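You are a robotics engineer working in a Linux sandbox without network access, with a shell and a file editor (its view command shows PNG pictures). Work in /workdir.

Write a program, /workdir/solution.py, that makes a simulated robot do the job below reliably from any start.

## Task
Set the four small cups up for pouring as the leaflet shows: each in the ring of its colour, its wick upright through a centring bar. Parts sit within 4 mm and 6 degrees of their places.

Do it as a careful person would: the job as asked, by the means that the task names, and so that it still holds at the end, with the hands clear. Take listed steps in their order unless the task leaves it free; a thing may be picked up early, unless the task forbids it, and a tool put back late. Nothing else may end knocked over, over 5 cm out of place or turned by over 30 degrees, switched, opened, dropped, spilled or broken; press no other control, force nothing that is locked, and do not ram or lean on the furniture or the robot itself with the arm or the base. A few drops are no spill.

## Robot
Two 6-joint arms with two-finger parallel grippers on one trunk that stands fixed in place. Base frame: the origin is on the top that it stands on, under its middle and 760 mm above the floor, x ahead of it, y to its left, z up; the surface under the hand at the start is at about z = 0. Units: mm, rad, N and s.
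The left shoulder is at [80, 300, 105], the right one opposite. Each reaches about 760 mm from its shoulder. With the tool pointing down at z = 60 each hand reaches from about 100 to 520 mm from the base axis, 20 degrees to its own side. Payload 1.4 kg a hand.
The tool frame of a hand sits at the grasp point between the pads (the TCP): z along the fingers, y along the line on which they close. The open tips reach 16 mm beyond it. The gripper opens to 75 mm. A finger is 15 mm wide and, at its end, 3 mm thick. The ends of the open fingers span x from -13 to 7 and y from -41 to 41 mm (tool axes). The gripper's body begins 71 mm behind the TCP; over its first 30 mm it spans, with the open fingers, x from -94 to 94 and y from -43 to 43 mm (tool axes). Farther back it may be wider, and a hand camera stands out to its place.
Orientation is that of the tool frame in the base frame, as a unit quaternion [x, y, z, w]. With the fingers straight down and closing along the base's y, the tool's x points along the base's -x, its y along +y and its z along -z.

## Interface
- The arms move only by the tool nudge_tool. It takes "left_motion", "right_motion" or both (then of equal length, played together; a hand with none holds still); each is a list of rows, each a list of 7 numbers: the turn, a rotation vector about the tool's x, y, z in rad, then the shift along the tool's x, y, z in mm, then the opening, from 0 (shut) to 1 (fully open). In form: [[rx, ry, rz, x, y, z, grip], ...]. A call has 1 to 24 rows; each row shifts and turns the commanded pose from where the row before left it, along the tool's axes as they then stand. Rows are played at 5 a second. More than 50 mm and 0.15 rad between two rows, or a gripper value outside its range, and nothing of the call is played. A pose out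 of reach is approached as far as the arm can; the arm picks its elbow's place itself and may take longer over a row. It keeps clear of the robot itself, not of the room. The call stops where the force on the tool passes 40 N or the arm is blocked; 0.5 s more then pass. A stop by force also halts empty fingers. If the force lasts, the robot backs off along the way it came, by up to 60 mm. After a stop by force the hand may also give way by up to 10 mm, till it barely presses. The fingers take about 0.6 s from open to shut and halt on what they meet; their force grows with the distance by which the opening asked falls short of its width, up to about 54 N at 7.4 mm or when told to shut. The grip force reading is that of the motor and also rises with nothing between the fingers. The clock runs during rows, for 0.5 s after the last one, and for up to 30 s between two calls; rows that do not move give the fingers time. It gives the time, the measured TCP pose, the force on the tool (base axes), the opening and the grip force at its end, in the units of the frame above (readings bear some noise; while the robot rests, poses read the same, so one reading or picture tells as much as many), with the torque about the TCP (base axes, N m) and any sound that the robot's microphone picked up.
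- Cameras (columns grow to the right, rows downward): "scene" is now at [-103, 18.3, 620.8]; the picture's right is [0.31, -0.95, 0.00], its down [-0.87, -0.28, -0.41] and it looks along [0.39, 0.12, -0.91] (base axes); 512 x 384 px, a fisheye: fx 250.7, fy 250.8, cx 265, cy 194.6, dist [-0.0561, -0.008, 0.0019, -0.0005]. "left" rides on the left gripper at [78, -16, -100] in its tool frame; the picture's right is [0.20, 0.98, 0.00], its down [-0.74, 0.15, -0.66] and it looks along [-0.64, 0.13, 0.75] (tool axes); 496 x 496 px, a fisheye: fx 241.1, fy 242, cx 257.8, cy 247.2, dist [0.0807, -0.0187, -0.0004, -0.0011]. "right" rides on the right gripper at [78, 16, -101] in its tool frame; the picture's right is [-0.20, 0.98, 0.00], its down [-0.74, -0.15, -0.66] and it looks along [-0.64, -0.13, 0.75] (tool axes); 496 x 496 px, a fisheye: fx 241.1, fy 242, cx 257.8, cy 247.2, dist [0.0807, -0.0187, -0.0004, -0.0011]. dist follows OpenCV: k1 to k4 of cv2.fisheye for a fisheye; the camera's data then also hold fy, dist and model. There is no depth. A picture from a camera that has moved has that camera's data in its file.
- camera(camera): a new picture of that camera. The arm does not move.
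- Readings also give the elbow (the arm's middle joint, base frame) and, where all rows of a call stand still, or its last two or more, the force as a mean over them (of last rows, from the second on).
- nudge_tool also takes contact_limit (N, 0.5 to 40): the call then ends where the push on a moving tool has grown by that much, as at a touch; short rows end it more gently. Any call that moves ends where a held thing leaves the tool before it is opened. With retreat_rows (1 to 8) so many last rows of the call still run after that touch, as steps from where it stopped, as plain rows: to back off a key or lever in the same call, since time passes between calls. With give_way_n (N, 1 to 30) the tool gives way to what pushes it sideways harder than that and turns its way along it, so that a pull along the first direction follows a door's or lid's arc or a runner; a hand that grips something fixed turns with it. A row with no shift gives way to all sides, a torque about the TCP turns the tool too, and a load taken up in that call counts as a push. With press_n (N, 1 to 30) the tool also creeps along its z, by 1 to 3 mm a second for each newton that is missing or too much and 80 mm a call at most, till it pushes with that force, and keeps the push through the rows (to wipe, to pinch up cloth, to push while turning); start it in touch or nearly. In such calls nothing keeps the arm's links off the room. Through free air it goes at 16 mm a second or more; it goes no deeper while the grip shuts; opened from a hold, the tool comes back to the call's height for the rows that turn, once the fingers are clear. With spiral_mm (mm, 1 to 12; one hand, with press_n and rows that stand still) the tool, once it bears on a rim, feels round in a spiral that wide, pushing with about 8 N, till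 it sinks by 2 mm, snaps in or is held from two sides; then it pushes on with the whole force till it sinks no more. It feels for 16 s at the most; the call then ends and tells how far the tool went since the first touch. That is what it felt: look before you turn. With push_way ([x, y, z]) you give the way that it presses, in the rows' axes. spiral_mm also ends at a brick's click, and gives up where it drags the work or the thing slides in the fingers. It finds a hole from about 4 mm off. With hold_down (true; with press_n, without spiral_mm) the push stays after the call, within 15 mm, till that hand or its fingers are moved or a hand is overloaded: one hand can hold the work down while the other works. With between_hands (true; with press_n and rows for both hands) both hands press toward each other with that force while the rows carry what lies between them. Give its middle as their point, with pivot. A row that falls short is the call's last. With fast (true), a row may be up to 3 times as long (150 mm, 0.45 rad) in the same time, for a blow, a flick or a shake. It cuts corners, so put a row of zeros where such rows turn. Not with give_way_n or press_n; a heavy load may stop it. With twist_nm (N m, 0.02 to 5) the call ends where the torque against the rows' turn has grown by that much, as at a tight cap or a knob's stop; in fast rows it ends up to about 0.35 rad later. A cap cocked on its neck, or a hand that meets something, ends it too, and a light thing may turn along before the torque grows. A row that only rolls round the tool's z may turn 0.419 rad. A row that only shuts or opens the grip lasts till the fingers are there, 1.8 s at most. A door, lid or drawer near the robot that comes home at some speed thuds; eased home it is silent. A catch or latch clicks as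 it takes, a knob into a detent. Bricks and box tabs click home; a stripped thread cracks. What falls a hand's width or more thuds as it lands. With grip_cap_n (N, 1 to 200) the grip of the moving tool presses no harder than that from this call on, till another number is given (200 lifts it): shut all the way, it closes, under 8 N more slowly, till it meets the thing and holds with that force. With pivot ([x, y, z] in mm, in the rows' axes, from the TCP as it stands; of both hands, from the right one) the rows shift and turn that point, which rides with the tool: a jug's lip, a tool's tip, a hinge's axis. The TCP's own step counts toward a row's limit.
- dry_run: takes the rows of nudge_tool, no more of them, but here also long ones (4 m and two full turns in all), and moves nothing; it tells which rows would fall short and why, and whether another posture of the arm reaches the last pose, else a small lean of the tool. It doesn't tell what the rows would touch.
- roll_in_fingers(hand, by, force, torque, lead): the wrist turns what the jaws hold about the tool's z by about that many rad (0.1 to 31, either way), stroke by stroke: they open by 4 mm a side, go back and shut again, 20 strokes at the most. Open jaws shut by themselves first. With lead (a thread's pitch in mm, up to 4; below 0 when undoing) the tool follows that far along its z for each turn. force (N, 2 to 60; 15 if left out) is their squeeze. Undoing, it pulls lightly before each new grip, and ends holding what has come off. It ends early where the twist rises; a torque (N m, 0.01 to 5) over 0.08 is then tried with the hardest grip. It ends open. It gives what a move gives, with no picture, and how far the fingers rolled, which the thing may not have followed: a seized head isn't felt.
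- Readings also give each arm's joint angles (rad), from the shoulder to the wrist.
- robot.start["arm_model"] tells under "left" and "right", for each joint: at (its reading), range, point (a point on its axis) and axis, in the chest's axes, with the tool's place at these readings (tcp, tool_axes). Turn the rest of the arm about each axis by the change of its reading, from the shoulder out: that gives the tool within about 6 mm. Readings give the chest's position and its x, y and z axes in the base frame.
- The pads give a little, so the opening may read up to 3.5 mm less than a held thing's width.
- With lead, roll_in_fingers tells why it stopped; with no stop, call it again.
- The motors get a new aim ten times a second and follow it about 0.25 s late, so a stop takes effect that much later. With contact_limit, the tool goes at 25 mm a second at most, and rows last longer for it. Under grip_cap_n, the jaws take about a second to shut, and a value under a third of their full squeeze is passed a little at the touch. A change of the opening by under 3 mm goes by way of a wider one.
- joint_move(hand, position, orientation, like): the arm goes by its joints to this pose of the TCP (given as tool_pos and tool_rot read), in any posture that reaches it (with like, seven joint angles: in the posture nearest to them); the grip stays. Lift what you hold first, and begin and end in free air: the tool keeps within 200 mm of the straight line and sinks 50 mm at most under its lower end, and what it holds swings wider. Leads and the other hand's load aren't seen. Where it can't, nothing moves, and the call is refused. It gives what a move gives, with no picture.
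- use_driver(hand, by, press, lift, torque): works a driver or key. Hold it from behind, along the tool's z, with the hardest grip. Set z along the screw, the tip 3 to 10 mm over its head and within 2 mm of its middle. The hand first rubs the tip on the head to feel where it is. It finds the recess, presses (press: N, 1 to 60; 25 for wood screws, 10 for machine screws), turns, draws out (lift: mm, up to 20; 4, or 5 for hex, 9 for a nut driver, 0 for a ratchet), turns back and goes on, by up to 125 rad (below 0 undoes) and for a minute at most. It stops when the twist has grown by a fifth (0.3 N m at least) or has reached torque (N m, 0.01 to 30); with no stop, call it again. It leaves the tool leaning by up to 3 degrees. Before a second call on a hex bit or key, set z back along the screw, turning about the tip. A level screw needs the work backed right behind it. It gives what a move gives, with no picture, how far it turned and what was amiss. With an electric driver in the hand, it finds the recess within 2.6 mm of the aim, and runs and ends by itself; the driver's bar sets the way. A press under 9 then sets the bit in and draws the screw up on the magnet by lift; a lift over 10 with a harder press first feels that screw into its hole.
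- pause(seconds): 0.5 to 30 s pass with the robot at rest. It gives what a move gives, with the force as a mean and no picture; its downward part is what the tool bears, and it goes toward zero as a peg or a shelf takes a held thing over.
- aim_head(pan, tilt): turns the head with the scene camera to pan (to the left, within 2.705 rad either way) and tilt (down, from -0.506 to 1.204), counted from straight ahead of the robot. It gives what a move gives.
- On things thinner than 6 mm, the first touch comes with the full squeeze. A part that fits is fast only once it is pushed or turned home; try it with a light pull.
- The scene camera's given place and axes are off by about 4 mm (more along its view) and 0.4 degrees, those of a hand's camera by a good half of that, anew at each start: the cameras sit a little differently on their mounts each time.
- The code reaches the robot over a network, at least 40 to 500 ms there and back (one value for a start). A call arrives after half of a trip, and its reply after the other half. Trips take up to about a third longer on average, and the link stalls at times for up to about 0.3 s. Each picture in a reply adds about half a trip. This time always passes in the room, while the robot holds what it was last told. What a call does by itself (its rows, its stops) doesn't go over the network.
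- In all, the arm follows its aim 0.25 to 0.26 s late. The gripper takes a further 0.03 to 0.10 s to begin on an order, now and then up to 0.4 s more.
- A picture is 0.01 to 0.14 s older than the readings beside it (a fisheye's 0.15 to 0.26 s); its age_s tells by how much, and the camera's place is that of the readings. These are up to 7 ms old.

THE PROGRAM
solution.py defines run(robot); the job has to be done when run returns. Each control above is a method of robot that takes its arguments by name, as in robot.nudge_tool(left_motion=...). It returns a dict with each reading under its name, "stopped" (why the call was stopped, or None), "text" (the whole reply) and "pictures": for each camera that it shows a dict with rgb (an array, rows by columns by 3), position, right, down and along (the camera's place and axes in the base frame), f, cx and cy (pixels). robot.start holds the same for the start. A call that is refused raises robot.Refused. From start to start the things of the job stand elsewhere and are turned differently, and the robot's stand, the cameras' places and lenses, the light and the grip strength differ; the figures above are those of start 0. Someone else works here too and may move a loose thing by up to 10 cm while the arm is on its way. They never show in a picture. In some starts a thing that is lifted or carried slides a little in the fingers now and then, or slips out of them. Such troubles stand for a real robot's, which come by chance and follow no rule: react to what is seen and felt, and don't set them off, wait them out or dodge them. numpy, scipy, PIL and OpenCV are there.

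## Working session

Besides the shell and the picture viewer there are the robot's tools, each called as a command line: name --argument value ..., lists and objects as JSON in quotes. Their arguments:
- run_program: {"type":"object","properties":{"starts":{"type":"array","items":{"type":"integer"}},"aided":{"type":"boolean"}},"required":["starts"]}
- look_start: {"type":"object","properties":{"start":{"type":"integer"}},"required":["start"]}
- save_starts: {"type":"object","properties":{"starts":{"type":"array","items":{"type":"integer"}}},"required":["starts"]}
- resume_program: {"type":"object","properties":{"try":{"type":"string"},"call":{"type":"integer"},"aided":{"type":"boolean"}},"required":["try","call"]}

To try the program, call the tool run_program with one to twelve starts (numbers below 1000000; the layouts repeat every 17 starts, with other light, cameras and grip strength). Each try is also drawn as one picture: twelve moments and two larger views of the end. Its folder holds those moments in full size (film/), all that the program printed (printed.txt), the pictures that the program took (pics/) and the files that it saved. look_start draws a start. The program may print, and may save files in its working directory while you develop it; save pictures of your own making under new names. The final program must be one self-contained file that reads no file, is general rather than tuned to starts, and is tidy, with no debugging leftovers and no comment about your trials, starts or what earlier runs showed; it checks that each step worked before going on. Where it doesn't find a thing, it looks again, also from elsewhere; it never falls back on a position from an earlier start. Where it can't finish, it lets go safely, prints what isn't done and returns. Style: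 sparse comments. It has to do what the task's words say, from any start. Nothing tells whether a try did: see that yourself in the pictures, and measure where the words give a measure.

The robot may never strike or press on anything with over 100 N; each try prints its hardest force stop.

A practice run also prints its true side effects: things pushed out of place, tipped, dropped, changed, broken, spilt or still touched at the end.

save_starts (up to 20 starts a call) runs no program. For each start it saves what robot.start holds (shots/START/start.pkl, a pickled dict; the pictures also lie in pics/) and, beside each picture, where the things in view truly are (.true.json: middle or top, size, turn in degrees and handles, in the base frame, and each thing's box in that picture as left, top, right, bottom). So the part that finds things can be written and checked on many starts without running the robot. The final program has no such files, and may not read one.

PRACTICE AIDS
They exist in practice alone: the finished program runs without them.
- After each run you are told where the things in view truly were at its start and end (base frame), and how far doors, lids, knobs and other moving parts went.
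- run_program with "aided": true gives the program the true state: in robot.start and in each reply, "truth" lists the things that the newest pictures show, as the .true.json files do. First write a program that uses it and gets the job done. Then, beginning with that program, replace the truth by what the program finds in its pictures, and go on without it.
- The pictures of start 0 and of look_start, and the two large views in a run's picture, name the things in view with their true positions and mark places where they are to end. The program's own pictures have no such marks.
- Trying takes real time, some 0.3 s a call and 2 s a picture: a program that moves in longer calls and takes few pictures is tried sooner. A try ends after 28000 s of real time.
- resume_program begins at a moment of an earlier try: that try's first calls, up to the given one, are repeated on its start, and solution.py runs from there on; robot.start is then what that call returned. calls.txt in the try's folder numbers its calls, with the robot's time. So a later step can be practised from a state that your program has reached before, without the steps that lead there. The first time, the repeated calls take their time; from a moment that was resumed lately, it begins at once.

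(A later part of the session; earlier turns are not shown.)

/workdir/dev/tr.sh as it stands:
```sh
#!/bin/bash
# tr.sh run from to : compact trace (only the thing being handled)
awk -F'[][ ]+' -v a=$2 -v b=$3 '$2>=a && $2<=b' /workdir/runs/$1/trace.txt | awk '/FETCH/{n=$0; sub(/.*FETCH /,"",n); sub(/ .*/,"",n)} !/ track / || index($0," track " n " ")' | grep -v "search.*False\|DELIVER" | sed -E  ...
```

```bash
cd /workdir && dev/tr.sh 012_start12 130 335
```

```text
[130 281] approached left c0.3 [234.7 299.7 53.7] lean 0 j6 90 j7 4 m0.29
[131 283] aimed [-1. 0.6 -1.1]
[133 287] aimed [-0.5 0.5 -1.4]
[134 290] grip 0 w 47.1 f 4.1
[136 292] feel True sup 0.58 0.19 0.34 0.34 w 47.0 seat [-3.7 -0.6 44.8] z [-1.1 0.4 -100. ] at [238.1 300.3 80.1] tilt 0 yaw -146 | err [2.1 2.3 -0.9] tt 1
[138 296] feel True sup 0.67 0.19 0.37 0.32 w 43.6 seat [-3.5 0.1 45.1] z [-3.2 -0.2 -99.9] at [277.3 148.2 122.8] tilt 0 yaw 163 | err [4.3 1.2 -1.2] tt 1
[138 296] jig True sup 0.44 seen 0.61 at [240.6 96.3 30.3] tilt 0 yaw -77 | err [2.6 2.3 2.3] tt 0
[140 299] feel True sup 0.75 0.24 0.73 0.74 w 43.6 seat [-3.6 0.1 45.1] z [-3.1 -0.3 -100. ] at [274.4 155. 72. ] tilt 0 yaw 163 | err [4.4 1. -0. ] tt 0
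[140 299] jig True sup 0.47 seen 0.52 at [241.7 95.4 29.5] tilt 0 yaw -77 | err [3.7 1.4 1.5] tt 0
[140 299] approached left c0.3 [273.6 155.3 53.5] lean 1 j6 90 j7 -11 m0.47 final=True
[142 302] aimed [0. 0.2 -0.3]
[145 307] aimed [-1. -0.1 0.2]
[146 309] grip 75 w 75.2 f 0.0
[148 312] grip 75 w 75.2 f 0.0
[149 312] jig True sup 0.50 seen 0.60 at [240.9 96.6 29.2] tilt 1 yaw -77 | err [2.9 2.6 1.2] tt 0
[149 312] => ring orange in jig [-45.4 47.8 -21.5]
[149 312] FETCH wick0 -> green right c0.7 [221. -198.5 89.9] lean 15 j6 90 j7 0 m0.32 at [221.1 -198.3 51.7] tilt 0 yaw -88 | err [1.1 -0.3 -0.3] tt 0
[153 326] track wick0 True sup 0.77 seen 1.00 at [216.2 -199.3 51.7] tilt 0 yaw -90 | err [-3.8 -1.3 -0.3] tt 0
[155 330] track wick0 True sup 0.74 seen 1.00 at [214.5 -198.9 50.7] tilt 0 yaw -90 | err [-5.5 -0.9 -1.3] tt 0
[155 330] approached right c0.7 [214.2 -199. 89. ] lean 15 j6 91 j7 3 m0.29
[156 333] aimed [1.1 0.5 0.4]
[157 335] aimed [0.1 -1.1 -0.4]
[158 338] grip 0 w 1.6 f 38.2
[160 340] feel True sup 0.72 0.64 0.69 0.69 w 1.6 seat [18.4 -0.1 77.3] z [-24. -0.4 -97.1] at [215.4 -199.5 83.3] tilt 1 yaw -90 | err [-4.6 -0.5 -0.7] tt 1
[162 345] feel True sup 0.80 0.80 0.82 0.80 w 1.6 seat [18.5 0.4 77.7] z [-24.1 -0.3 -97. ] at [187.6 137.8 175.4] tilt 11 yaw -47 | err [6.6 2.8 2.4] tt 10
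[162 345] jig True sup 0.57 seen 0.62 at [245.2 98.3 32.3] tilt 0 yaw -77 | err [7.2 4.3 4.3] tt 0
[164 347] feel True sup 0.79 0.82 0.82 0.82 w 1.6 seat [16.9 0.3 78.3] z [-22.4 -0.4 -97.4] at [190.8 140.7 126.8] tilt 4 yaw -47 | err [6.8 2.7 1.8] tt 3
[164 347] jig True sup 0.52 seen 0.67 at [244.7 97.1 31.4] tilt 0 yaw -77 | err [6.7 3.1 3.4] tt 0
[164 347] approached right c1.4 [188.5 131.6 92.7] lean 13 j6 90 j7 1 m0.30 final=True
[167 352] aimed [0.3 0.6 -1.3]
[171 361] aimed [-1.8 -2.3 2.7]
[172 363] grip 20 w 19.7 f 0.1
[174 367] grip 75 w 74.7 f 0.1
[175 367] jig True sup 0.52 seen 0.70 at [244.1 98.1 32. ] tilt 0 yaw -77 | err [6.1 4.1 4. ] tt 0
[175 367] track wick0 True sup 0.62 seen 1.00 at [188.1 131.8 57.3] tilt 1 yaw -77 | err [6.1 4.8 0.3] tt 0
[175 367] => ring green in jig [-45.4 -47.4 -18. ]
[175 367] FETCH wick1 -> orange right c0.8 [273. -200.3 88.6] lean 25 j6 90 j7 -1 m0.53 at [274.5 -199.7 50.5] tilt 0 yaw -79 | err [-5.5 -1.7 -1.5] tt 0
[177 371] track wick1 True sup 0.72 seen 1.00 at [276.1 -201.1 50.4] tilt 0 yaw -77 | err [-3.9 -3.1 -1.6] tt 0
[179 374] track wick1 True sup 0.69 seen 1.00 at [275.8 -200.1 49.5] tilt 0 yaw -81 | err [-4.2 -2.1 -2.5] tt 0
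[179 374] approached right c1.0 [274.2 -200.7 87.6] lean 25 j6 91 j7 1 m0.54
[180 378] aimed [-0.5 -0.4 -0.1]
[181 380] aimed [0.3 1. -0.3]
[182 383] grip 0 w 1.5 f 35.7
[184 385] feel True sup 0.73 0.65 0.67 0.69 w 1.5 seat [34.2 -0. 71.4] z [-42.2 -0.7 -90.7] at [270.4 -201.6 75.8] tilt 0 yaw -81 | err [-4.6 -1.6 -1.2] tt 1
[186 390] feel True sup 0.73 0.78 0.76 0.71 w 1.5 seat [33. -0. 73.1] z [-43. -0.4 -90.3] at [282.2 162.2 174.6] tilt 8 yaw -47 | err [8.2 2.2 0.6] tt 8
[186 390] jig True sup 0.62 seen 0.31 at [243.9 95.8 32.1] tilt 1 yaw -77 | err [5.9 1.8 4.1] tt 0
[188 393] feel True sup 0.76 0.64 0.72 0.72 w 1.5 seat [33.7 0.1 72.8] z [-42.5 -0.4 -90.5] at [278. 152.9 125.3] tilt 2 yaw -47 | err [7. 0.9 0.3] tt 1
[188 393] jig True sup 0.57 seen 0.44 at [244. 96.1 31.1] tilt 0 yaw -78 | err [6. 2.1 3.1] tt 0
[188 393] approached right c0.7 [279.5 152.3 91.8] lean 25 j6 93 j7 6 m0.52 final=True
[191 397] aimed [-0.6 0.6 -3.6]
[194 405] aimed [-0.5 0.4 1.2]
[195 406] grip 20 w 19.6 f 0.0
[197 411] grip 75 w 74.8 f 0.1
[198 411] jig True sup 0.51 seen 0.47 at [243.8 96. 30.8] tilt 0 yaw -77 | err [5.8 2. 2.8] tt 0
[198 411] track wick1 True sup 0.55 seen 1.00 at [280.9 155.1 54.4] tilt 0 yaw -77 | err [7.9 3.1 -2.6] tt 0
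[198 411] => ring orange in jig [-49.6 49.3 -19.1]
[198 411] FETCH wick2 -> pink right c0.6 [336.2 -200.9 88. ] lean 10 j6 91 j7 3 m0.51 at [335.7 -201.1 49.8] tilt 0 yaw -88 | err [62.7 -353.1 -7.2] tt 0
[200 415] track wick2 True sup 0.74 seen 1.00 at [335.5 -201.2 50. ] tilt 0 yaw -86 | err [-4.5 -3.2 -2. ] tt 0
[202 418] track wick2 True sup 0.69 seen 1.00 at [333.6 -201.7 49.7] tilt 0 yaw -85 | err [-6.4 -3.7 -2.3] tt 0
[202 418] approached right c0.6 [334. -201.5 88. ] lean 10 j6 90 j7 -0 m0.51
[205 425] aimed [-0.9 1. -1. ]
[207 428] aimed [0.7 -0.9 -0.4]
[208 431] grip 0 w 1.4 f 39.5
[210 433] feel True sup 0.70 0.65 0.69 0.69 w 1.4 seat [13.2 -0.1 79.4] z [-15.5 -0.5 -98.8] at [335.6 -203.9 82.3] tilt 1 yaw -85 | err [-5.4 -2.9 -1.7] tt 0
[212 437] feel True sup 0.65 0.61 0.63 0.68 w 1.4 seat [12.9 0.2 80.2] z [-16.6 -0.2 -98.6] at [207.8 45.4 173. ] tilt 8 yaw -32 | err [3.8 2.4 1. ] tt 7
[212 437] jig True sup 0.57 seen 0.62 at [241.7 97.5 32.1] tilt 0 yaw -77 | err [3.7 3.5 4.1] tt 0
[214 439] feel True sup 0.63 0.57 0.58 0.64 w 1.4 seat [13.2 0.2 80. ] z [-16.3 -0.4 -98.7] at [204.7 38.4 123. ] tilt 1 yaw -32 | err [2.7 1.4 1. ] tt 2
[214 439] jig True sup 0.55 seen 0.56 at [241.5 95.8 32.1] tilt 1 yaw -77 | err [3.5 1.8 4.1] tt 0
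[214 439] approached right c0.6 [206.6 39.6 94.6] lean 9 j6 89 j7 -6 m0.38 final=True
[217 444] aimed [0.7 1. 1.9]
[220 451] aimed [0.7 0.4 1.4]
[221 452] grip 20 w 20.5 f 0.0
[223 456] grip 75 w 74.4 f 0.1
[224 456] jig True sup 0.50 seen 0.65 at [240.7 95.8 32.2] tilt 1 yaw -77 | err [2.7 1.8 4.2] tt 0
[224 456] track wick2 True sup 0.60 seen 1.00 at [206.6 41.2 57.5] tilt 0 yaw -77 | err [2.6 2.2 0.5] tt 0
[224 456] => ring pink in jig [45.1 -45.5 -18. ]
[224 456] FETCH wick3 -> blue right c0.7 [393.3 -202.4 88.4] lean 15 j6 89 j7 -5 m0.57 at [393.3 -202.4 50.1] tilt 0 yaw -84 | err [189.3 -241.4 -6.9] tt 0
[226 460] track wick3 True sup 0.74 seen 1.00 at [394.2 -203.5 50.2] tilt 0 yaw -84 | err [-5.8 -5.5 -1.8] tt 0
[228 463] track wick3 True sup 0.70 seen 1.00 at [393.5 -202.1 49.6] tilt 0 yaw -80 | err [-6.5 -4.1 -2.4] tt 0
[228 463] approached right c0.9 [393.2 -202.1 87.8] lean 15 j6 88 j7 -9 m0.58
[229 467] aimed [1. 0.5 -0.5]
[232 471] aimed [0.9 0. 0.7]
[233 474] grip 0 w 2.3 f 17.1
[235 476] feel True sup 0.71 0.69 0.69 0.68 w 2.3 seat [22.2 0. 81. ] z [-24.9 -0.6 -96.9] at [394.9 -203.5 80.6] tilt 1 yaw -80 | err [-6.1 -4.5 -2.4] tt 0
[237 480] feel True sup 0.77 0.79 0.75 0.75 w 2.3 seat [22.5 0.3 81.4] z [-25.3 -0.5 -96.8] at [299.3 66.7 174. ] tilt 9 yaw -47 | err [3.3 -0.3 0. ] tt 7
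[237 480] jig True sup 0.59 seen 0.63 at [242.6 95.6 30. ] tilt 0 yaw -77 | err [4.6 1.6 2. ] tt 0
[239 483] feel True sup 0.71 0.69 0.73 0.71 w 2.3 seat [22.4 0.2 82. ] z [-25.4 -0.3 -96.7] at [298.7 61.3 126. ] tilt 1 yaw -47 | err [4.7 0.3 2. ] tt 2
[239 483] jig True sup 0.52 seen 0.64 at [243. 95.1 30.3] tilt 0 yaw -77 | err [5. 1.1 2.3] tt 0
[239 483] approached right c0.3 [300. 60.1 95.8] lean 15 j6 89 j7 -1 m0.40 final=True
[242 488] aimed [2.6 2.2 1.5]
[246 497] aimed [-0.1 -1.9 2.1]
[247 498] grip 20 w 19.8 f 0.1
[249 502] grip 75 w 74.7 f 0.1
[250 502] jig True sup 0.50 seen 0.65 at [243. 95.3 30.6] tilt 0 yaw -77 | err [5. 1.3 2.6] tt 0
[250 502] track wick3 True sup 0.57 seen 1.00 at [300.8 60.6 55.4] tilt 0 yaw -77 | err [4.8 0.6 -1.6] tt 0
[250 502] => ring blue in jig [47. 48.1 -17.9]
[250 502] FETCH bar0 -> green right c1.3 [191.1 -126. 23.9] lean 15 j6 87 j7 -10 m0.36 at [186.6 -134.8 10.6] tilt 0 yaw 63 | err [-3.4 0.2 -4.4] tt 0
[252 507] track bar0 True sup 0.76 seen 1.00 at [190. -133.2 11.4] tilt 0 yaw 63 | err [-0. 1.8 -3.6] tt 0
[254 509] track bar0 True sup 0.70 seen 1.00 at [189.6 -132.6 11.4] tilt 1 yaw 63 | err [-0.4 2.4 -3.6] tt 0
[254 509] approached right c1.7 [194. -123.8 24.8] lean 15 j6 88 j7 -9 m0.38
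[257 514] aimed [0.5 0.1 0.7]
[261 520] aimed [-1.4 -2.7 1.1]
[262 523] grip 0 w 15.7 f 16.9
[264 525] feel True sup 0.72 0.56 0.53 0.71 w 15.7 seat [14.4 0.1 16.5] z [-25.3 -1.6 -96.7] at [188.4 -133.3 40.3] tilt 1 yaw 63 | err [-0.6 3.7 -2.7] tt 1
[266 531] feel True sup 0.65 0.59 0.54 0.61 w 15.7 seat [14.4 -0.2 16.5] z [-25.9 1.2 -96.6] at [182.5 130.6 160.6] tilt 6 yaw 103 | err [5.5 6.6 0.6] tt 5
[266 531] jig True sup 0.51 seen 0.53 at [243.6 99.6 32.9] tilt 1 yaw -77 | err [5.6 5.6 4.9] tt 0
[268 533] feel True sup 0.68 0.51 0.65 0.66 w 15.7 seat [14.4 -0.1 16.4] z [-25.6 0.6 -96.7] at [190.3 131.9 109.5] tilt 1 yaw 103 | err [6.3 5.9 -1.5] tt 2
[268 533] jig True sup 0.48 seen 0.52 at [245.3 98.7 32.5] tilt 0 yaw -77 | err [7.3 4.7 4.5] tt 0
[268 533] approached right c0.6 [187. 143. 90.9] lean 15 j6 82 j7 -29 m0.29 final=True
[271 538] aimed [-0.8 -1.1 -4.1]
[273 543] aimed [-0.6 0.2 -1.7]
[274 544] grip 25 w 24.4 f 0.0
[276 548] grip 75 w 75.1 f 0.1
[277 548] jig True sup 0.54 seen 0.52 at [244.7 97.7 31.9] tilt 0 yaw -77 | err [6.7 3.7 3.9] tt 0
[277 548] track bar0 True sup 0.45 seen 1.00 at [189.5 130.7 77.7] tilt 0 yaw -78 | err [6.5 2.7 2.7] tt 0
[277 548] => ring green in jig [-44.7 -46.2 39.8]
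[277 548] FETCH bar1 -> orange left c0.7 [429.2 -77.6 26.5] lean 20 j6 83 j7 -20 m0.37 at [425.5 -69.1 13.1] tilt 0 yaw -66 | err [4.5 -1.1 -1.9] tt 0
[283 572] track bar1 True sup 0.59 seen 1.00 at [426. -66.9 11.8] tilt 0 yaw -66 | err [5. 1.1 -3.2] tt 0
[285 574] track bar1 True sup 0.64 seen 1.00 at [426.6 -66.1 13.7] tilt 0 yaw -67 | err [5.6 1.9 -1.3] tt 0
[285 574] approached left c0.6 [430.2 -74.5 27.2] lean 20 j6 83 j7 -21 m0.39
[286 577] aimed [-0.4 0.4 0. ]
[290 583] aimed [-1.1 0.7 -0.8]
[291 586] grip 0 w 15.9 f 11.4
[293 588] feel True sup 0.72 0.54 0.55 0.54 w 15.9 seat [10.7 -0.1 16.1] z [-32.7 0. -94.5] at [426.2 -65. 38.4] tilt 0 yaw -67 | err [7.2 1. -1.6] tt 0
[295 592] feel True sup 0.78 0.57 0.54 0.53 w 15.9 seat [11.2 -0.4 15.5] z [-33.7 0.2 -94.2] at [279.9 155.5 165.4] tilt 1 yaw -77 | err [4.9 1.5 -0.6] tt 0
[295 592] jig True sup 0.46 seen 0.54 at [243.2 96.9 30.5] tilt 1 yaw -77 | err [5.2 2.9 2.5] tt 0
[297 595] feel True sup 0.67 0.65 0.42 0.67 w 15.9 seat [11.1 -0.2 15.7] z [-33.7 0.1 -94.2] at [277.7 154.1 113.5] tilt 1 yaw -76 | err [4.7 1.1 -0.5] tt 1
[297 595] jig True sup 0.42 seen 0.51 at [241.7 95.5 28.5] tilt 1 yaw -77 | err [3.7 1.5 0.5] tt 0
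[297 595] approached left c0.4 [279.1 146.7 84.9] lean 20 j6 76 j7 -43 m0.55 final=True
[298 597] aimed [0.6 -0.1 -0.8]
[300 601] aimed [-0. -1.1 0.7]
[301 602] grip 25 w 25.0 f 0.0
[303 606] grip 75 w 75.0 f 0.1
[304 606] jig True sup 0.44 seen 0.58 at [242. 96.1 28. ] tilt 1 yaw -77 | err [4. 2.1 0. ] tt 0
[304 606] track bar1 False sup 0.32 seen 1.00 at [277.6 152.6 71.9] tilt 1 yaw -77 | err [4.6 2.6 -3.1] tt 0
[304 606] search bar1 True at [273. 150. 75.] tilt 0 yaw -77 | err [0. 0. 0.] tt 0
[304 606] => ring None in jig [-45.5 42. 41.4]
[304 606] FETCH bar1 -> orange left c2.3 [278.2 127.3 87.5] lean 5 j6 87 j7 -35 m0.37 at [273. 150. 75.] tilt 0 yaw -77 | err [0. 0. 0.] tt 0
[306 609] track bar1 False sup 0.27 seen 1.00 at [273. 150. 75.] tilt 0 yaw -77 | err [0. 0. 0.] tt 0
[306 609] search bar1 True at [260.4 155.8 75.1] tilt 0 yaw -77 | err [-12.6 5.8 0.1] tt 0
[312 631] track bar1 True sup 0.50 seen 1.00 at [278.1 160.8 74.1] tilt 9 yaw -80 | err [5.1 10.8 -0.9] tt 0
[314 633] track bar1 True sup 0.44 seen 1.00 at [278.8 159.7 74.1] tilt 6 yaw -79 | err [5.8 9.7 -0.9] tt 0
[314 633] approached right c3.6 [274.7 180.1 85.1] lean 29 j6 74 j7 -34 m0.48
[318 639] aimed [0.2 -0.5 -0.5]
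[320 643] aimed [-0.2 -0.1 -0.6]
[321 646] grip 0 w 15.4 f 15.4
[323 648] feel True sup 0.49 0.55 0.57 0.69 w 15.4 seat [31.9 -0.2 2. ] z [-47.9 -2.7 -87.7] at [278.4 152.4 101.8] tilt 0 yaw -79 | err [4.4 5.4 -2.2] tt 1
[325 651] feel True sup 0.69 0.69 0.69 0.68 w 15.4 seat [32.3 -0.1 1.2] z [-49. -2.2 -87.1] at [277. 150.4 161.3] tilt 5 yaw -78 | err [6. 5.4 -0.7] tt 5
[325 651] jig True sup 0.62 seen 0.29 at [245.1 96.9 30.5] tilt 1 yaw -76 | err [7.1 2.9 2.5] tt 0
[327 653] feel True sup 0.74 0.73 0.73 0.73 w 15.4 seat [32.4 -0. 1. ] z [-49. -2.6 -87.1] at [276.6 151.3 113.9] tilt 1 yaw -76 | err [6.6 4.3 -0.1] tt 1
[327 653] jig True sup 0.55 seen 0.31 at [244.6 96.9 31.2] tilt 1 yaw -77 | err [6.6 2.9 3.2] tt 0
[327 653] approached right c0.6 [273.3 180.8 85.3] lean 29 j6 73 j7 -36 m0.45 final=True
[330 658] aimed [1.1 -3.3 -2.3]
[331 663] END cpu 71.421558562
```

View /workdir/runs/012_start12/film.png

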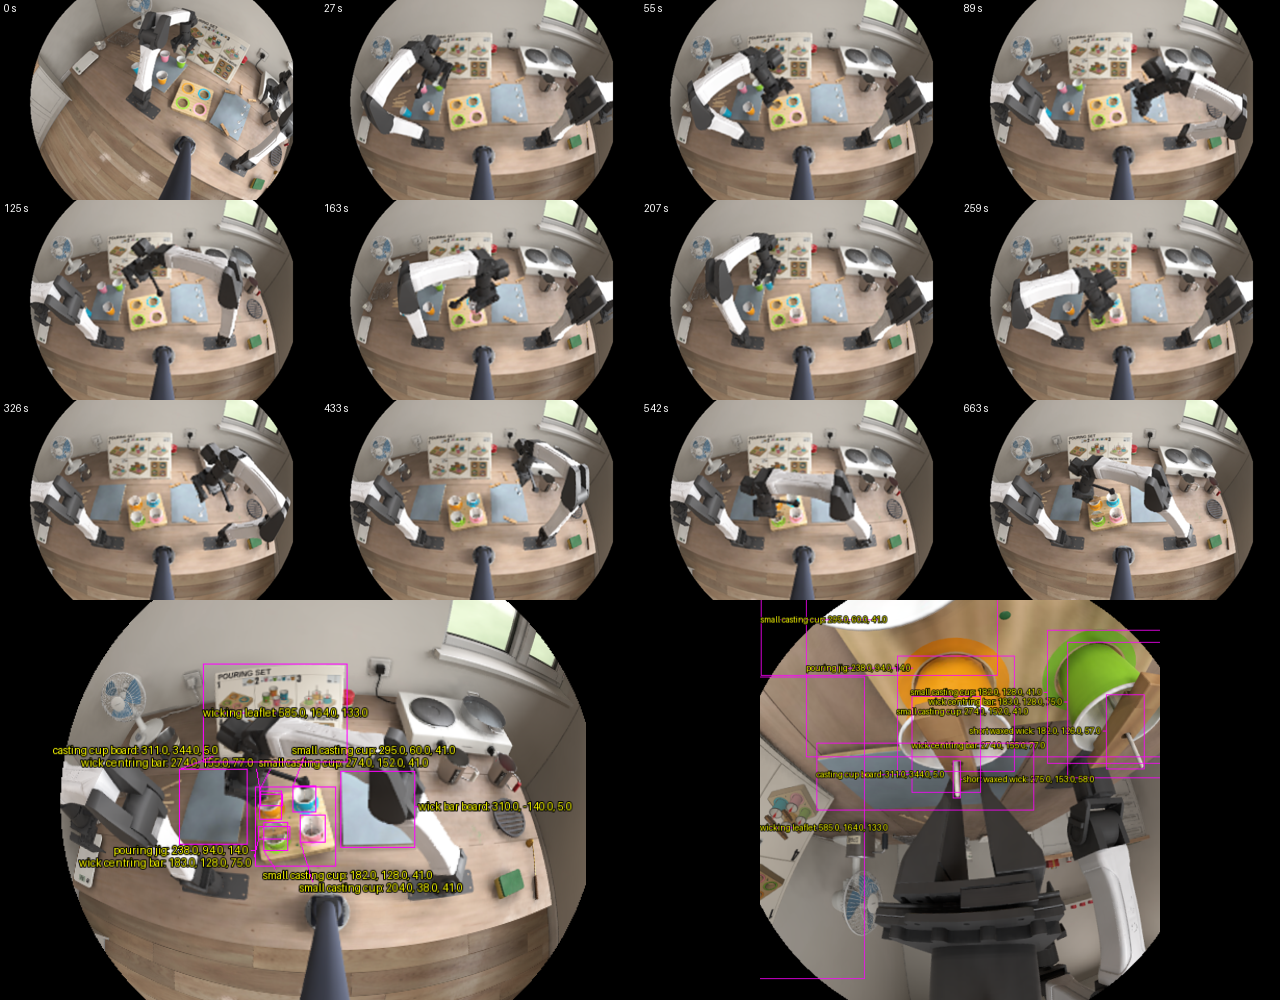

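```bash
cd /workdir && dev/tr.sh 012_start8 150 335 | grep -v aimed | cut -c1-160
```

```text
[155 341] grip 0 w 1.8 f 11.6
[157 343] feel True sup 0.73 0.68 0.69 0.69 w 1.8 seat [39.1 -0.8 69.4] z [-50. 0.3 -86.6] at [353.7 -227.6 81.1] tilt 1 yaw -85 | err [11.7 1.4 -0.9] tt 0
[159 348] feel True sup 0.82 0.72 0.71 0.76 w 2.1 seat [40.3 -0.2 67.9] z [-51.2 -0. -85.9] at [282.4 169.6 179.3] tilt 5 yaw -29 | err [-0.6 2.6 1.3] tt 5
[159 348] jig True sup 0.66 seen 0.30 at [249.7 106.1 30.7] tilt 1 yaw -74 | err [0.7 1.1 2.7] tt 0
[161 351] feel True sup 0.81 0.73 0.73 0.76 w 2.1 seat [39.5 -0.3 69.5] z [-51.5 -0.2 -85.7] at [280.7 165.8 127.4] tilt 0 yaw -29 | err [-0.3 3.8 0.4] tt 0
[161 351] jig True sup 0.58 seen 0.42 at [249.7 108.7 30.9] tilt 0 yaw -74 | err [0.7 3.7 2.9] tt 0
[161 351] approached right c0.9 [280.8 165.7 91.3] lean 31 j6 92 j7 4 m0.66 final=True
[169 365] grip 20 w 19.9 f 0.1
[171 369] grip 75 w 75.2 f 0.1
[172 369] jig True sup 0.61 seen 0.48 at [252.4 106.4 30.2] tilt 1 yaw -74 | err [3.4 1.4 2.2] tt 0
[172 369] => ring None in jig [-57.7 59.8 -19.1]
[172 369] FETCH wick2 -> orange left c0.9 [293.8 178.2 91.9] lean 10 j6 91 j7 3 m0.49 at [293.3 178.5 53.7] tilt 0 yaw -70 | err [10.3 14.5 -3.3] tt 0
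[177 388] track wick2 False sup 0.42 seen 1.00 at [293.3 178.5 53.7] tilt 0 yaw -70 | err [10.3 14.5 -3.3] tt 0
[177 388] search wick2 True at [290.4 164.4 60.2] tilt 0 yaw -28 | err [7.4 0.4 3.2] tt 0
[179 391] track wick2 True sup 0.46 seen 1.00 at [286.6 166.7 59.9] tilt 1 yaw -28 | err [3.6 2.7 2.9] tt 0
[179 391] approached left c0.6 [286.9 166. 98.1] lean 10 j6 91 j7 3 m0.46
[185 402] grip 0 w 1.6 f 22.9
[187 404] feel True sup 0.41 0.43 0.43 0.50 w 1.6 seat [20.3 0.2 80.8] z [-10.1 -0.4 -99.5] at [280.6 169.8 87.6] tilt 5 yaw -27 | err [-2.4 5.8 0.6] tt 1
[189 406] feel True sup 0.73 0.76 0.71 0.71 w 1.6 seat [19.8 -0.3 81.4] z [-11.9 -1.4 -99.3] at [292.4 163.3 171.6] tilt 7 yaw -27 | err [-0.6 5.3 -0.4] tt 4
[189 406] jig True sup 0.58 seen 0.67 at [250.6 109.7 30.2] tilt 1 yaw -74 | err [1.6 4.7 2.2] tt 0
[191 408] feel True sup 0.52 0.57 0.51 0.51 w 1.6 seat [20.3 0. 80.3] z [-12.1 -1.7 -99.3] at [283.2 168.7 124.2] tilt 1 yaw -29 | err [-2.8 4.7 1.2] tt 3
[191 408] jig True sup 0.54 seen 0.69 at [251.4 107.4 30.1] tilt 1 yaw -74 | err [2.4 2.4 2.1] tt 0
[191 408] approached left c0.4 [293.2 161.2 93.5] lean 7 j6 89 j7 -1 m0.44 final=True
[197 420] grip 20 w 20.5 f 0.0
[199 424] grip 75 w 75.0 f 0.0
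[200 424] jig True sup 0.50 seen 0.70 at [251.1 108.6 29.5] tilt 0 yaw -75 | err [2.1 3.6 1.5] tt 0
[200 424] track wick2 True sup 0.55 seen 1.00 at [284.3 166.3 53.5] tilt 0 yaw -75 | err [1.3 4.3 -3.5] tt 0
[200 424] => ring orange in jig [-46.5 47.1 -19.4]
[200 424] FETCH wick0 -> green right c0.6 [233.2 -242.1 91.1] lean 20 j6 90 j7 -0 m0.18 at [233.8 -241.9 52.9] tilt 0 yaw -86 | err [10.8 -0.9 0.9] tt 0
[203 436] track wick0 True sup 0.76 seen 1.00 at [233.3 -244.9 52.7] tilt 0 yaw -87 | err [10.3 -3.9 0.7] tt 0
[205 439] track wick0 True sup 0.75 seen 1.00 at [233.3 -243.1 52. ] tilt 1 yaw -87 | err [10.3 -2.1 0. ] tt 0
[205 439] approached right c0.7 [232.3 -243. 90.2] lean 20 j6 91 j7 0 m0.16
[211 450] grip 0 w 2.0 f 11.4
[213 452] feel True sup 0.70 0.64 0.69 0.70 w 2.0 seat [24.1 -0.5 75.6] z [-31.5 0. -94.9] at [232.9 -243.6 81.3] tilt 1 yaw -86 | err [10.9 -2.6 -0.7] tt 0
[215 457] feel True sup 0.79 0.77 0.74 0.76 w 2.0 seat [24.5 -0.3 75.1] z [-32.5 0.3 -94.6] at [192.5 145.9 179.2] tilt 8 yaw -30 | err [0.5 0.9 0.2] tt 6
[215 457] jig True sup 0.56 seen 0.63 at [250.1 108.1 31. ] tilt 0 yaw -74 | err [1.1 3.1 3. ] tt 0
[217 459] feel True sup 0.82 0.70 0.73 0.71 w 2.0 seat [23.2 -0.4 76.7] z [-33. 0.2 -94.4] at [195. 140.4 128.1] tilt 1 yaw -29 | err [1. 2.4 -0.9] tt 0
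[217 459] jig True sup 0.51 seen 0.68 at [250.4 109.2 30.5] tilt 1 yaw -74 | err [1.4 4.2 2.5] tt 0
[217 459] approached right c0.6 [191.6 137.9 92.2] lean 20 j6 89 j7 -2 m0.45 final=True
[225 474] grip 20 w 20.1 f 0.0
[227 478] grip 75 w 75.2 f 0.0
[228 478] jig True sup 0.51 seen 0.69 at [251.8 109.4 30.3] tilt 1 yaw -74 | err [2.8 4.4 2.3] tt 0
[228 478] track wick0 True sup 0.59 seen 1.00 at [193.2 146.1 54.6] tilt 0 yaw -74 | err [2.2 6.1 -2.4] tt 0
[228 478] => ring None in jig [-50.8 -46.9 -19.2]
[228 478] FETCH wick0 -> green left c0.8 [193.8 145.8 92.8] lean 10 j6 90 j7 4 m0.45 at [193.2 146.1 54.6] tilt 0 yaw -74 | err [2.2 6.1 -2.4] tt 0
[234 497] track wick0 False sup 0.35 seen 1.00 at [193.2 146.1 54.6] tilt 0 yaw -74 | err [2.2 6.1 -2.4] tt 0
[234 497] search wick0 True at [201.9 132.8 54.3] tilt 0 yaw -24 | err [10.9 -7.2 -2.7] tt 0
[236 500] track wick0 False sup 0.44 seen 1.00 at [201.9 132.8 54.3] tilt 0 yaw -24 | err [10.9 -7.2 -2.7] tt 0
[236 500] search wick0 True at [200.6 136.1 54.1] tilt 0 yaw -29 | err [9.6 -3.9 -2.9] tt 0
[238 503] track wick0 False sup 0.42 seen 1.00 at [200.6 136.1 54.1] tilt 0 yaw -29 | err [9.6 -3.9 -2.9] tt 0
[238 503] search wick0 True at [200. 135.3 54. ] tilt 0 yaw -34 | err [9. -4.7 -3. ] tt 0
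[238 503] approached left c1.1 [200.3 134.7 92.2] lean 10 j6 90 j7 1 m0.47
[244 514] grip 0 w 0.2 f 35.4
[246 516] feel True sup 0.32 0.33 0.36 0.37 w 0.2 seat [16.3 -2.4 80. ] z [-20.7 2.6 -97.8] at [199.2 134.5 85.1] tilt 2 yaw -34 | err [8.2 -5.5 28.1] tt 0
[248 519] feel True sup 0.16 0.48 0.25 0.23 w 0.2 seat [-13.1 1.6 64.7] z [48.6 -3.6 -87.3] at [194.7 145.1 187.4] tilt 46 yaw -38 | err [3.7 5.1 130.4] tt 0
[248 519] jig True sup 0.61 seen 0.66 at [250.9 107.6 32. ] tilt 0 yaw -74 | err [1.9 2.6 4. ] tt 0
[251 530] feel False sup 0.08 0.24 0.25 0.18 w 0.2 seat [-13.1 1.6 64.7] z [48.6 -3.6 -87.3] at [213.6 330.7 131.3] tilt 22 yaw 119 | err [-69.4 168.7 74.3] tt 
[251 530] PRINT the wick has left the fingers
[251 530] RECOVER <run_path>.Setback: the wick has left the fingers
[252 530] feel False sup 0.08 0.26 0.17 0.13 w 0.2 seat [-13.1 1.6 64.7] z [48.6 -3.6 -87.3] at [213.6 330.7 131.3] tilt 22 yaw 119 | err [-69.4 168.7 74.3] tt 
[253 532] grip 24 w 24.0 f 0.0
[254 534] EXPLORE ['wick0']
[256 538] search wick0 True at [183.8 141.4 55.5] tilt 0 yaw -32 | err [-7.2 1.4 -1.5] tt 0
[256 538] FETCH wick1 -> blue right c0.8 [291.6 -235.9 90.3] lean 20 j6 91 j7 3 m0.60 at [292.5 -235.8 52.1] tilt 0 yaw -92 | err [101.5 -375.8 -4.9] tt 0
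[259 548] track wick1 True sup 0.69 seen 1.00 at [292.9 -236.5 52.4] tilt 0 yaw -92 | err [10.9 -1.5 0.4] tt 0
[261 551] track wick1 True sup 0.70 seen 1.00 at [293. -235.6 51.4] tilt 0 yaw -92 | err [11. -0.6 -0.6] tt 0
[261 551] approached right c0.8 [292. -235.6 89.6] lean 20 j6 91 j7 3 m0.61
[269 564] grip 0 w 1.8 f 15.0
[271 566] feel True sup 0.66 0.68 0.67 0.68 w 1.8 seat [26.8 -0.6 76.9] z [-33.1 0. -94.4] at [290.6 -234.6 81. ] tilt 1 yaw -92 | err [10.6 0.4 -1. ] tt 1
[273 571] feel True sup 0.77 0.73 0.75 0.76 w 1.8 seat [27.4 -0.2 76.3] z [-34.2 0.1 -94. ] at [309.7 80.2 176.7] tilt 6 yaw -44 | err [2.7 2.2 -0.3] tt 5
[273 571] jig True sup 0.61 seen 0.61 at [251.2 106.1 29.3] tilt 0 yaw -74 | err [2.2 1.1 1.3] tt 0
[275 574] feel True sup 0.69 0.70 0.68 0.69 w 1.8 seat [26.1 -0.4 78. ] z [-34. -0.1 -94.1] at [310.3 75.3 121.3] tilt 0 yaw -44 | err [3.3 3.3 -2.7] tt 1
[275 574] jig True sup 0.55 seen 0.62 at [251.6 107.2 28.7] tilt 0 yaw -74 | err [2.6 2.2 0.7] tt 0
[275 574] approached right c0.6 [308.4 73.4 91.9] lean 20 j6 89 j7 -4 m0.48 final=True
[283 587] grip 20 w 19.9 f 0.0
[285 591] grip 75 w 74.9 f 0.0
[286 591] jig True sup 0.51 seen 0.62 at [252.3 107.1 29.8] tilt 1 yaw -74 | err [3.3 2.1 1.8] tt 0
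[286 591] track wick1 True sup 0.62 seen 1.00 at [313.1 76.9 54.9] tilt 0 yaw -74 | err [8.1 7.9 -2.1] tt 0
[286 591] => ring None in jig [45.6 50.2 -17.8]
[286 591] FETCH wick1 -> blue left c1.1 [313.6 76.4 93.1] lean 10 j6 90 j7 -2 m0.45 at [313.1 76.9 54.9] tilt 0 yaw -74 | err [8.1 7.9 -2.1] tt 0
[291 609] track wick1 True sup 0.53 seen 1.00 at [315.1 67.5 55.5] tilt 1 yaw -79 | err [10.1 -1.5 -1.5] tt 0
[293 612] track wick1 True sup 0.51 seen 1.00 at [312.6 67.6 54.8] tilt 1 yaw -79 | err [7.6 -1.4 -2.2] tt 0
[293 612] approached left c1.1 [313.2 67.5 93. ] lean 10 j6 88 j7 -6 m0.44
[299 624] grip 0 w 0.1 f 42.1
[301 626] feel True sup 0.45 0.48 0.46 0.43 w 0.1 seat [17.6 0.3 79.6] z [-19.1 -0.2 -98.2] at [311.4 70.2 82.5] tilt 1 yaw -79 | err [6.4 1.2 25.5] tt 0
[303 628] feel False sup 0.10 0.20 0.20 0.15 w 0.1 seat [17.6 0.3 79.6] z [-19.1 -0.2 -98.2] at [312.3 73.1 174.2] tilt 5 yaw -74 | err [7.3 4.1 117.2] tt 0
[303 628] PRINT the wick has left the fingers
[303 628] RECOVER <run_path>.Setback: the wick has left the fingers
[304 628] feel False sup 0.11 0.25 0.18 0.19 w 0.1 seat [17.6 0.3 79.6] z [-19.1 -0.2 -98.2] at [312.3 73.1 174.2] tilt 5 yaw -74 | err [7.3 4.1 117.2] tt 0
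[305 631] grip 24 w 23.8 f 0.0
[306 633] EXPLORE ['wick1']
[308 636] search wick1 True at [305. 69. 57.] tilt 0 yaw -35 | err [0. 0. 0.] tt 0
[308 636] FETCH wick3 -> pink right c0.6 [412.8 -220.9 89.1] lean 10 j6 89 j7 -5 m0.39 at [412.3 -221.2 50.9] tilt 0 yaw -87 | err [10.3 2.8 -1.1] tt 0
[312 650] track wick3 True sup 0.76 seen 1.00 at [410.6 -222.3 51.5] tilt 1 yaw -87 | err [8.6 1.7 -0.5] tt 0
[314 654] track wick3 True sup 0.67 seen 1.00 at [412.2 -221.3 50.7] tilt 1 yaw -87 | err [10.2 2.7 -1.3] tt 0
[314 654] approached right c0.6 [412.4 -221. 88.9] lean 10 j6 90 j7 -5 m0.40
[320 665] grip 0 w 2.2 f 14.3
[322 667] feel True sup 0.78 0.71 0.76 0.70 w 2.2 seat [17.1 -0. 78.1] z [-18.6 -0.5 -98.2] at [414.9 -222.9 84.7] tilt 0 yaw -87 | err [9.9 2.1 -0.3] tt 0
[324 671] feel True sup 0.55 0.65 0.58 0.66 w 2.2 seat [16.8 0. 79.3] z [-12.7 -0.6 -99.2] at [224.4 53.5 175.6] tilt 13 yaw -44 | err [2.4 -1.5 0.6] tt 10
[324 671] jig True sup 0.55 seen 0.62 at [251.6 106.4 31.9] tilt 0 yaw -74 | err [2.6 1.4 3.9] tt 0
[326 674] feel True sup 0.65 0.69 0.70 0.73 w 2.2 seat [16.5 -0.2 80. ] z [-13.9 0.4 -99. ] at [220.4 53.4 125.7] tilt 3 yaw -45 | err [1.4 -0.6 0.7] tt 1
[326 674] jig True sup 0.53 seen 0.58 at [250.7 108.2 32.4] tilt 0 yaw -74 | err [1.7 3.2 4.4] tt 0
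[326 674] approached right c1.2 [221. 54.9 95.3] lean 8 j6 90 j7 3 m0.26 final=True
[331 685] END cpu 85.17014762000001
```

```bash
cd /workdir && dev/tr.sh 012_start1 140 260 | grep -v "aimed\| jig \|grip 75\|grip 20" | cut -c1-150; echo; echo ------; dev/tr.sh 012_start5 40 335 | grep "PRINT\|FETCH\|=>\|STOP\|TEXT\|grip 0\|False" | cut -c1-150
```

```text
[143 293] FETCH wick0 -> green right c0.6 [218.8 -350.6 90.3] lean 5 j6 90 j7 -3 m0.25 at [217.7 -350.6 52.1] tilt 0 yaw -89 | err [-2.3 -2.6 0.1] tt 
[147 309] track wick0 True sup 0.72 seen 1.00 at [218.7 -349.5 52. ] tilt 1 yaw -90 | err [-1.3 -1.5 -0. ] tt 0
[149 312] track wick0 True sup 0.77 seen 1.00 at [220.3 -350.2 51.1] tilt 1 yaw -89 | err [0.3 -2.2 -0.9] tt 0
[149 312] approached right c0.7 [221.8 -350. 89.2] lean 5 j6 91 j7 -2 m0.26
[153 321] grip 0 w 1.8 f 12.9
[155 323] feel True sup 0.71 0.63 0.63 0.62 w 1.8 seat [10.7 -0.6 81.3] z [-7.8 -0. -99.7] at [218.5 -349.2 80.5] tilt 1 yaw -89 | err [-1.5 -1.2 -1.5
[157 328] feel True sup 0.65 0.66 0.63 0.66 w 1.8 seat [11.2 -0.1 80.3] z [-9.3 -0.1 -99.6] at [219.2 19.7 176.7] tilt 12 yaw -11 | err [-2.8 1.7 1.7]
[159 330] feel True sup 0.63 0.64 0.65 0.64 w 1.8 seat [10.3 -0.2 81.6] z [-8.7 -0. -99.6] at [218.7 15.3 124.3] tilt 3 yaw -10 | err [-2.3 2.3 0.3] t
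[159 330] approached right c0.6 [217.4 13.9 95.3] lean 6 j6 89 j7 -2 m0.31 final=True
[168 346] track wick0 True sup 0.55 seen 1.00 at [213.2 9. 57.6] tilt 0 yaw -85 | err [-8.8 -6. 0.6] tt 0
[168 346] FETCH wick0 -> green right c1.1 [213.4 9.4 95.9] lean 10 j6 90 j7 -1 m0.42 at [213.2 9. 57.6] tilt 0 yaw -85 | err [-8.8 -6. 0.6] tt 0
[170 348] track wick0 True sup 0.56 seen 1.00 at [220.8 18.7 57.6] tilt 0 yaw -83 | err [-1.2 3.7 0.6] tt 0
[172 351] track wick0 True sup 0.56 seen 1.00 at [219.4 19.1 56.8] tilt 0 yaw -89 | err [-2.6 4.1 -0.2] tt 0
[174 354] track wick0 False sup 0.41 seen 1.00 at [219.4 19.1 56.8] tilt 0 yaw -89 | err [-2.6 4.1 -0.2] tt 0
[174 354] search wick0 True at [220.3 17.5 58.6] tilt 0 yaw -11 | err [-1.7 2.5 1.6] tt 0
[176 356] track wick0 True sup 0.51 seen 1.00 at [220.1 18.9 57.1] tilt 0 yaw -11 | err [-1.9 3.9 0.1] tt 0
[176 356] approached right c1.2 [220.2 19.2 95.4] lean 10 j6 90 j7 -1 m0.41
[180 365] grip 0 w 1.7 f 14.5
[182 367] feel True sup 0.55 0.54 0.53 0.48 w 1.7 seat [16.1 -0.1 78. ] z [-16.8 -0. -98.6] at [219.4 18.7 88.2] tilt 1 yaw -11 | err [-3.6 2.7 0.2] t
[184 370] feel True sup 0.66 0.65 0.64 0.68 w 1.7 seat [16.4 -0.2 77.9] z [-17.7 0.5 -98.4] at [219.4 13.7 180. ] tilt 7 yaw -11 | err [-0.6 0.7 1. ] 
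[186 372] feel True sup 0.65 0.63 0.64 0.66 w 1.7 seat [15.6 -0.3 78.8] z [-16.8 0.3 -98.6] at [219.4 10.9 126.6] tilt 1 yaw -10 | err [-1.6 1.9 -0.4]
[186 372] approached right c0.7 [218.2 13.5 93.7] lean 10 j6 89 j7 -2 m0.41 final=True
[194 386] track wick0 True sup 0.48 seen 1.00 at [217.2 12. 57.9] tilt 0 yaw -86 | err [-1.8 4. 0.9] tt 0
[194 386] FETCH wick2 -> orange right c0.5 [341.6 -347.3 88.7] lean 10 j6 90 j7 -1 m0.48 at [341. -347.6 50.5] tilt 1 yaw -83 | err [61. 0.4 -1.5] tt 
[196 391] track wick2 True sup 0.70 seen 1.00 at [339.8 -350.3 50.6] tilt 1 yaw -86 | err [-0.2 -2.3 -1.4] tt 0
[198 394] track wick2 True sup 0.76 seen 1.00 at [340.5 -349.5 50.4] tilt 1 yaw -86 | err [0.5 -1.5 -1.6] tt 0
[198 394] approached right c0.5 [341.2 -349.1 88.6] lean 10 j6 91 j7 1 m0.48
[201 402] grip 0 w 2.1 f 11.2
[203 404] feel True sup 0.74 0.64 0.61 0.63 w 2.1 seat [15.7 -0.4 77.7] z [-17.3 0.1 -98.5] at [337.1 -349.2 78.9] tilt 1 yaw -86 | err [-0.9 -0.2 -1.
[205 408] feel True sup 0.65 0.67 0.72 0.70 w 2.1 seat [15.7 -0.6 77.8] z [-18.5 0.9 -98.3] at [312.8 26.7 176.7] tilt 10 yaw -26 | err [-2.2 2.7 0.7]
[207 410] feel True sup 0.59 0.63 0.58 0.62 w 2.1 seat [14.7 -0.6 78.7] z [-18.2 0.5 -98.3] at [310.2 21.4 123.5] tilt 2 yaw -25 | err [-0.8 3.4 -0.5]
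[207 410] approached right c0.6 [311.4 17.9 91.3] lean 10 j6 90 j7 2 m0.33 final=True
[218 429] track wick2 True sup 0.62 seen 1.00 at [312. 19.1 54.5] tilt 0 yaw -85 | err [-1. 4.1 -2.5] tt 0
[218 429] FETCH wick1 -> pink right c0.7 [281.6 -350.6 88.4] lean 5 j6 90 j7 -7 m0.40 at [280.2 -350.8 50.2] tilt 1 yaw -80 | err [0.2 -2.8 -1.8] tt 0
[220 434] track wick1 True sup 0.66 seen 1.00 at [279.3 -349.3 50.3] tilt 0 yaw -80 | err [-0.7 -1.3 -1.7] tt 0
[222 436] track wick1 True sup 0.61 seen 1.00 at [280.8 -348.7 49.7] tilt 0 yaw -83 | err [0.8 -0.7 -2.3] tt 0
[222 436] approached right c0.8 [281.9 -348.6 87.8] lean 5 j6 90 j7 -4 m0.41
[225 444] grip 0 w 2.0 f 14.2
[227 446] feel True sup 0.66 0.60 0.62 0.64 w 2.0 seat [9.3 -0.7 79.1] z [-8.4 0.3 -99.6] at [278.5 -349.2 80.7] tilt 1 yaw -83 | err [-0.5 -1.2 -2.3]
[229 450] feel True sup 0.68 0.76 0.79 0.72 w 2.0 seat [2.9 -2.1 96. ] z [9.8 4.2 -99.4] at [228.9 -73.3 160.8] tilt 20 yaw -26 | err [0.9 4.7 -17.2] 
[231 455] feel True sup 0.57 0.57 0.58 0.58 w 2.0 seat [1.4 -2.2 96.7] z [14. 4.1 -98.9] at [231.9 -73.9 178.6] tilt 12 yaw -130 | err [-1.1 7.1 -15.4
[233 457] feel True sup 0.44 0.50 0.46 0.35 w 2.0 seat [0.6 -0.9 96.1] z [11.9 2.9 -99.2] at [225.1 -83.8 126.2] tilt 2 yaw -131 | err [-3.9 4.2 -15.8
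[233 457] approached right c0.6 [226.9 -94.5 106.7] lean 7 j6 83 j7 93 m0.31 final=True
[244 474] track wick1 True sup 0.74 seen 1.00 at [218.9 -80.3 56.3] tilt 0 yaw -85 | err [-3.1 1.7 -0.7] tt 0
[244 474] FETCH wick1 -> pink left c1.0 [219.1 -80.9 94.5] lean 10 j6 90 j7 -2 m0.33 at [218.9 -80.3 56.3] tilt 0 yaw -85 | err [-3.1 1.7 -0.7] tt 0
[248 491] track wick1 False sup 0.35 seen 1.00 at [218.9 -80.3 56.3] tilt 0 yaw -85 | err [-3.1 1.7 -0.7] tt 0
[248 491] search wick1 True at [223.4 -94. 56.5] tilt 0 yaw -133 | err [1.4 -12. -0.5] tt 0
[250 494] track wick1 False sup 0.43 seen 1.00 at [223.4 -94. 56.5] tilt 0 yaw -133 | err [1.4 -12. -0.5] tt 0
[250 494] search wick1 True at [223.1 -91. 56.5] tilt 0 yaw -133 | err [1.1 -9. -0.5] tt 0
[250 494] approached left c1.1 [223.3 -91.6 94.7] lean 10 j6 89 j7 -6 m0.30
[257 508] grip 0 w 0.0 f 19.4
[259 510] feel False sup 0.16 0.37 0.33 0.32 w 0.0 seat [14.5 -0.2 79.4] z [-17.6 0.2 -98.4] at [223.1 -91. 87.6] tilt 0 yaw -133 | err [1.1 -9. 30.6]
[259 510] PRINT the wick is not in the fingers
[259 510] RECOVER <run_path>.Setback: the wick is not in the fingers
[260 510] feel False sup 0.16 0.38 0.32 0.34 w 0.0 seat [14.5 -0.2 79.4] z [-17.6 0.2 -98.4] at [223.1 -91. 87.6] tilt 0 yaw -133 | err [1.1 -9. 30.6]

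------
[45 118] FETCH pink cup -> pink left c0.4 [361.5 452.3 55.1] lean 5 j6 86 j7 -1 m0.34 at [364.1 452.3 39.2] tilt 5 yaw -62 | err [-17.9 18.3 -0.8] tt 
[58 153] grip 0 w 48.2 f 2.9
[73 176] => ring pink in jig [48.5 -46. -23.4]
[73 176] FETCH blue cup -> blue left c0.2 [260.8 283.2 55.7] lean 7 j6 90 j7 0 m0.40 at [263.8 283. 39.5] tilt 0 yaw 130 | err [-10.2 13. -0.5] tt 0
[84 197] grip 0 w 48.1 f 2.3
[100 218] track blue cup False sup 0.44 seen 1.00 at [273.4 73.1 38.8] tilt 0 yaw -85 | err [-3.6 14.1 -2.2] tt 0
[100 218] PRINT the blue cup is not where it was
[105 231] FETCH blue cup -> blue left c0.2 [277. 74.9 56.5] lean 8 j6 91 j7 -3 m0.28 at [279. 72.8 40.3] tilt 0 yaw 130 | err [2. 13.8 -0.7] tt 0
[107 237] track blue cup False sup 0.40 seen 1.00 at [279. 72.8 40.3] tilt 0 yaw 130 | err [2. 13.8 -0.7] tt 0
[107 237] PRINT the blue cup is not where it was
[110 244] FETCH blue cup -> blue left c0.1 [275.9 74.8 58.8] lean 8 j6 89 j7 5 m0.27 at [278.2 72.9 42.5] tilt 0 yaw -160 | err [1.2 13.9 1.5] tt 0
[114 253] track blue cup False sup 0.42 seen 1.00 at [274. 70.9 41.3] tilt 0 yaw -160 | err [-3. 11.9 0.3] tt 0
[114 253] PRINT the blue cup is not where it was
[119 265] FETCH green cup -> green left c0.6 [143.3 382.9 49.5] lean 5 j6 92 j7 -39 m0.20 at [150.9 382.6 34.4] tilt 17 yaw -172 | err [-20.1 9.6 -1.6
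[128 285] grip 0 w 45.6 f 2.5
[138 303] !! STOPPED stopped in row 3 (left hand): the held thing left the tool; the commanded pose is now the measured one
[138 303] PRINT the left arm stopped: stopped in row 3 (left hand): the held thing left the tool; the commanded pose is now the measured one
[139 303] feel False sup 0.08 0.17 0.13 0.22 w 21.5 seat [-15.5 -0. 44.6] z [26.1 -0. -96.5] at [169.6 157.2 38.5] tilt 1 yaw 125 | err [-1.4 -37.8 -2
[143 311] FETCH green cup -> green left c0.2 [160.3 204. 74.9] lean 8 j6 89 j7 4 m0.20 at [162.7 202.2 58.7] tilt 0 yaw -52 | err [-8.3 7.2 -0.3] tt 0
[150 327] grip 0 w 49.3 f 2.1
[161 342] => ring green in jig [-46. -46.2 -20.5]
[161 342] FETCH orange cup -> orange left c0.2 [335.3 371.5 56. ] lean 7 j6 90 j7 4 m0.33 at [338.2 372.6 39.8] tilt 0 yaw -160 | err [-17.8 15.6 -0.2
[169 359] grip 0 w 47.0 f 3.3
[182 377] => ring orange in jig [-45.5 47.9 -20.5]
[182 377] FETCH blue cup -> blue left c2.7 [287.1 73.1 47.7] lean 16 j6 102 j7 -43 m0.28 at [286.8 70.6 31. ] tilt 1 yaw 4 | err [9.8 11.6 -10. ] tt 0
[184 382] track blue cup False sup 0.29 seen 0.93 at [286.8 70.6 31. ] tilt 1 yaw 4 | err [9.8 11.6 -10. ] tt 0
[184 382] PRINT the blue cup is not where it was
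[218 486] FETCH blue cup -> blue left c0.5 [274.3 74.6 55.2] lean 8 j6 90 j7 -3 m0.28 at [276.2 72.3 38.9] tilt 0 yaw -110 | err [-0.8 13.3 -2.1] tt 0
[224 506] track blue cup False sup 0.40 seen 1.00 at [276.2 72.3 38.9] tilt 0 yaw -110 | err [-0.8 13.3 -2.1] tt 0
[231 521] grip 0 w 50.0 f 2.3
[245 539] track blue cup False sup 0.40 seen 1.00 at [273.5 70.8 40.6] tilt 2 yaw -85 | err [-3.5 10.8 -0.4] tt 0
[245 539] PRINT the blue cup is not where it was
[252 552] FETCH blue cup -> blue left c0.8 [273.5 73.3 58.5] lean 7 j6 90 j7 5 m0.27 at [275.9 71.4 42.3] tilt 0 yaw 64 | err [-1.1 11.4 1.3] tt 0
[262 570] grip 0 w 45.5 f 5.6
[278 590] track blue cup False sup 0.41 seen 1.00 at [273.5 71. 40.1] tilt 2 yaw -85 | err [-2.5 11. -0.9] tt 0
[278 590] PRINT the blue cup is not where it was
[285 606] FETCH blue cup -> blue left c0.8 [272.6 74. 58.7] lean 7 j6 91 j7 -4 m0.28 at [274.6 71.7 42.5] tilt 0 yaw 23 | err [-1.4 11.7 1.5] tt 0
[289 613] track blue cup False sup 0.37 seen 1.00 at [272.5 71.6 41.8] tilt 0 yaw 23 | err [-3.5 11.6 0.8] tt 0
[289 613] PRINT the blue cup is not where it was
[307 659] FETCH blue cup -> blue left c1.1 [272.3 76.7 55.6] lean 8 j6 90 j7 4 m0.28 at [274.6 74.9 39.3] tilt 0 yaw 79 | err [-1.4 14.9 -1.7] tt 0
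[314 682] track blue cup False sup 0.37 seen 1.00 at [275.3 72.4 37.3] tilt 5 yaw 78 | err [-0.7 12.4 -3.7] tt 0
[314 682] PRINT the blue cup is not where it was
[317 692] FETCH blue cup -> blue left c0.8 [274.3 74.5 58.2] lean 8 j6 91 j7 -5 m0.27 at [276.2 72.1 41.9] tilt 0 yaw -98 | err [0.2 12.1 0.9] tt 0
[321 699] track blue cup False sup 0.40 seen 1.00 at [275.2 73. 39. ] tilt 5 yaw -96 | err [-0.8 13. -2. ] tt 0
[321 699] PRINT the blue cup is not where it was
[326 711] FETCH blue cup -> blue left c0.8 [272.6 75.5 58.5] lean 8 j6 90 j7 2 m0.27 at [274.8 73.5 42.2] tilt 0 yaw -164 | err [-1.2 13.5 1.2] tt 0
[328 717] track blue cup False sup 0.41 seen 1.00 at [274.8 73.5 42.2] tilt 0 yaw -164 | err [-1.2 13.5 1.2] tt 0
[328 717] PRINT the blue cup is not where it was
[331 725] FETCH blue cup -> blue left c1.2 [269. 68.5 54. ] lean 8 j6 90 j7 2 m0.28 at [271.1 66.6 37.7] tilt 1 yaw 149 | err [-4.9 6.6 -3.3] tt 0
```

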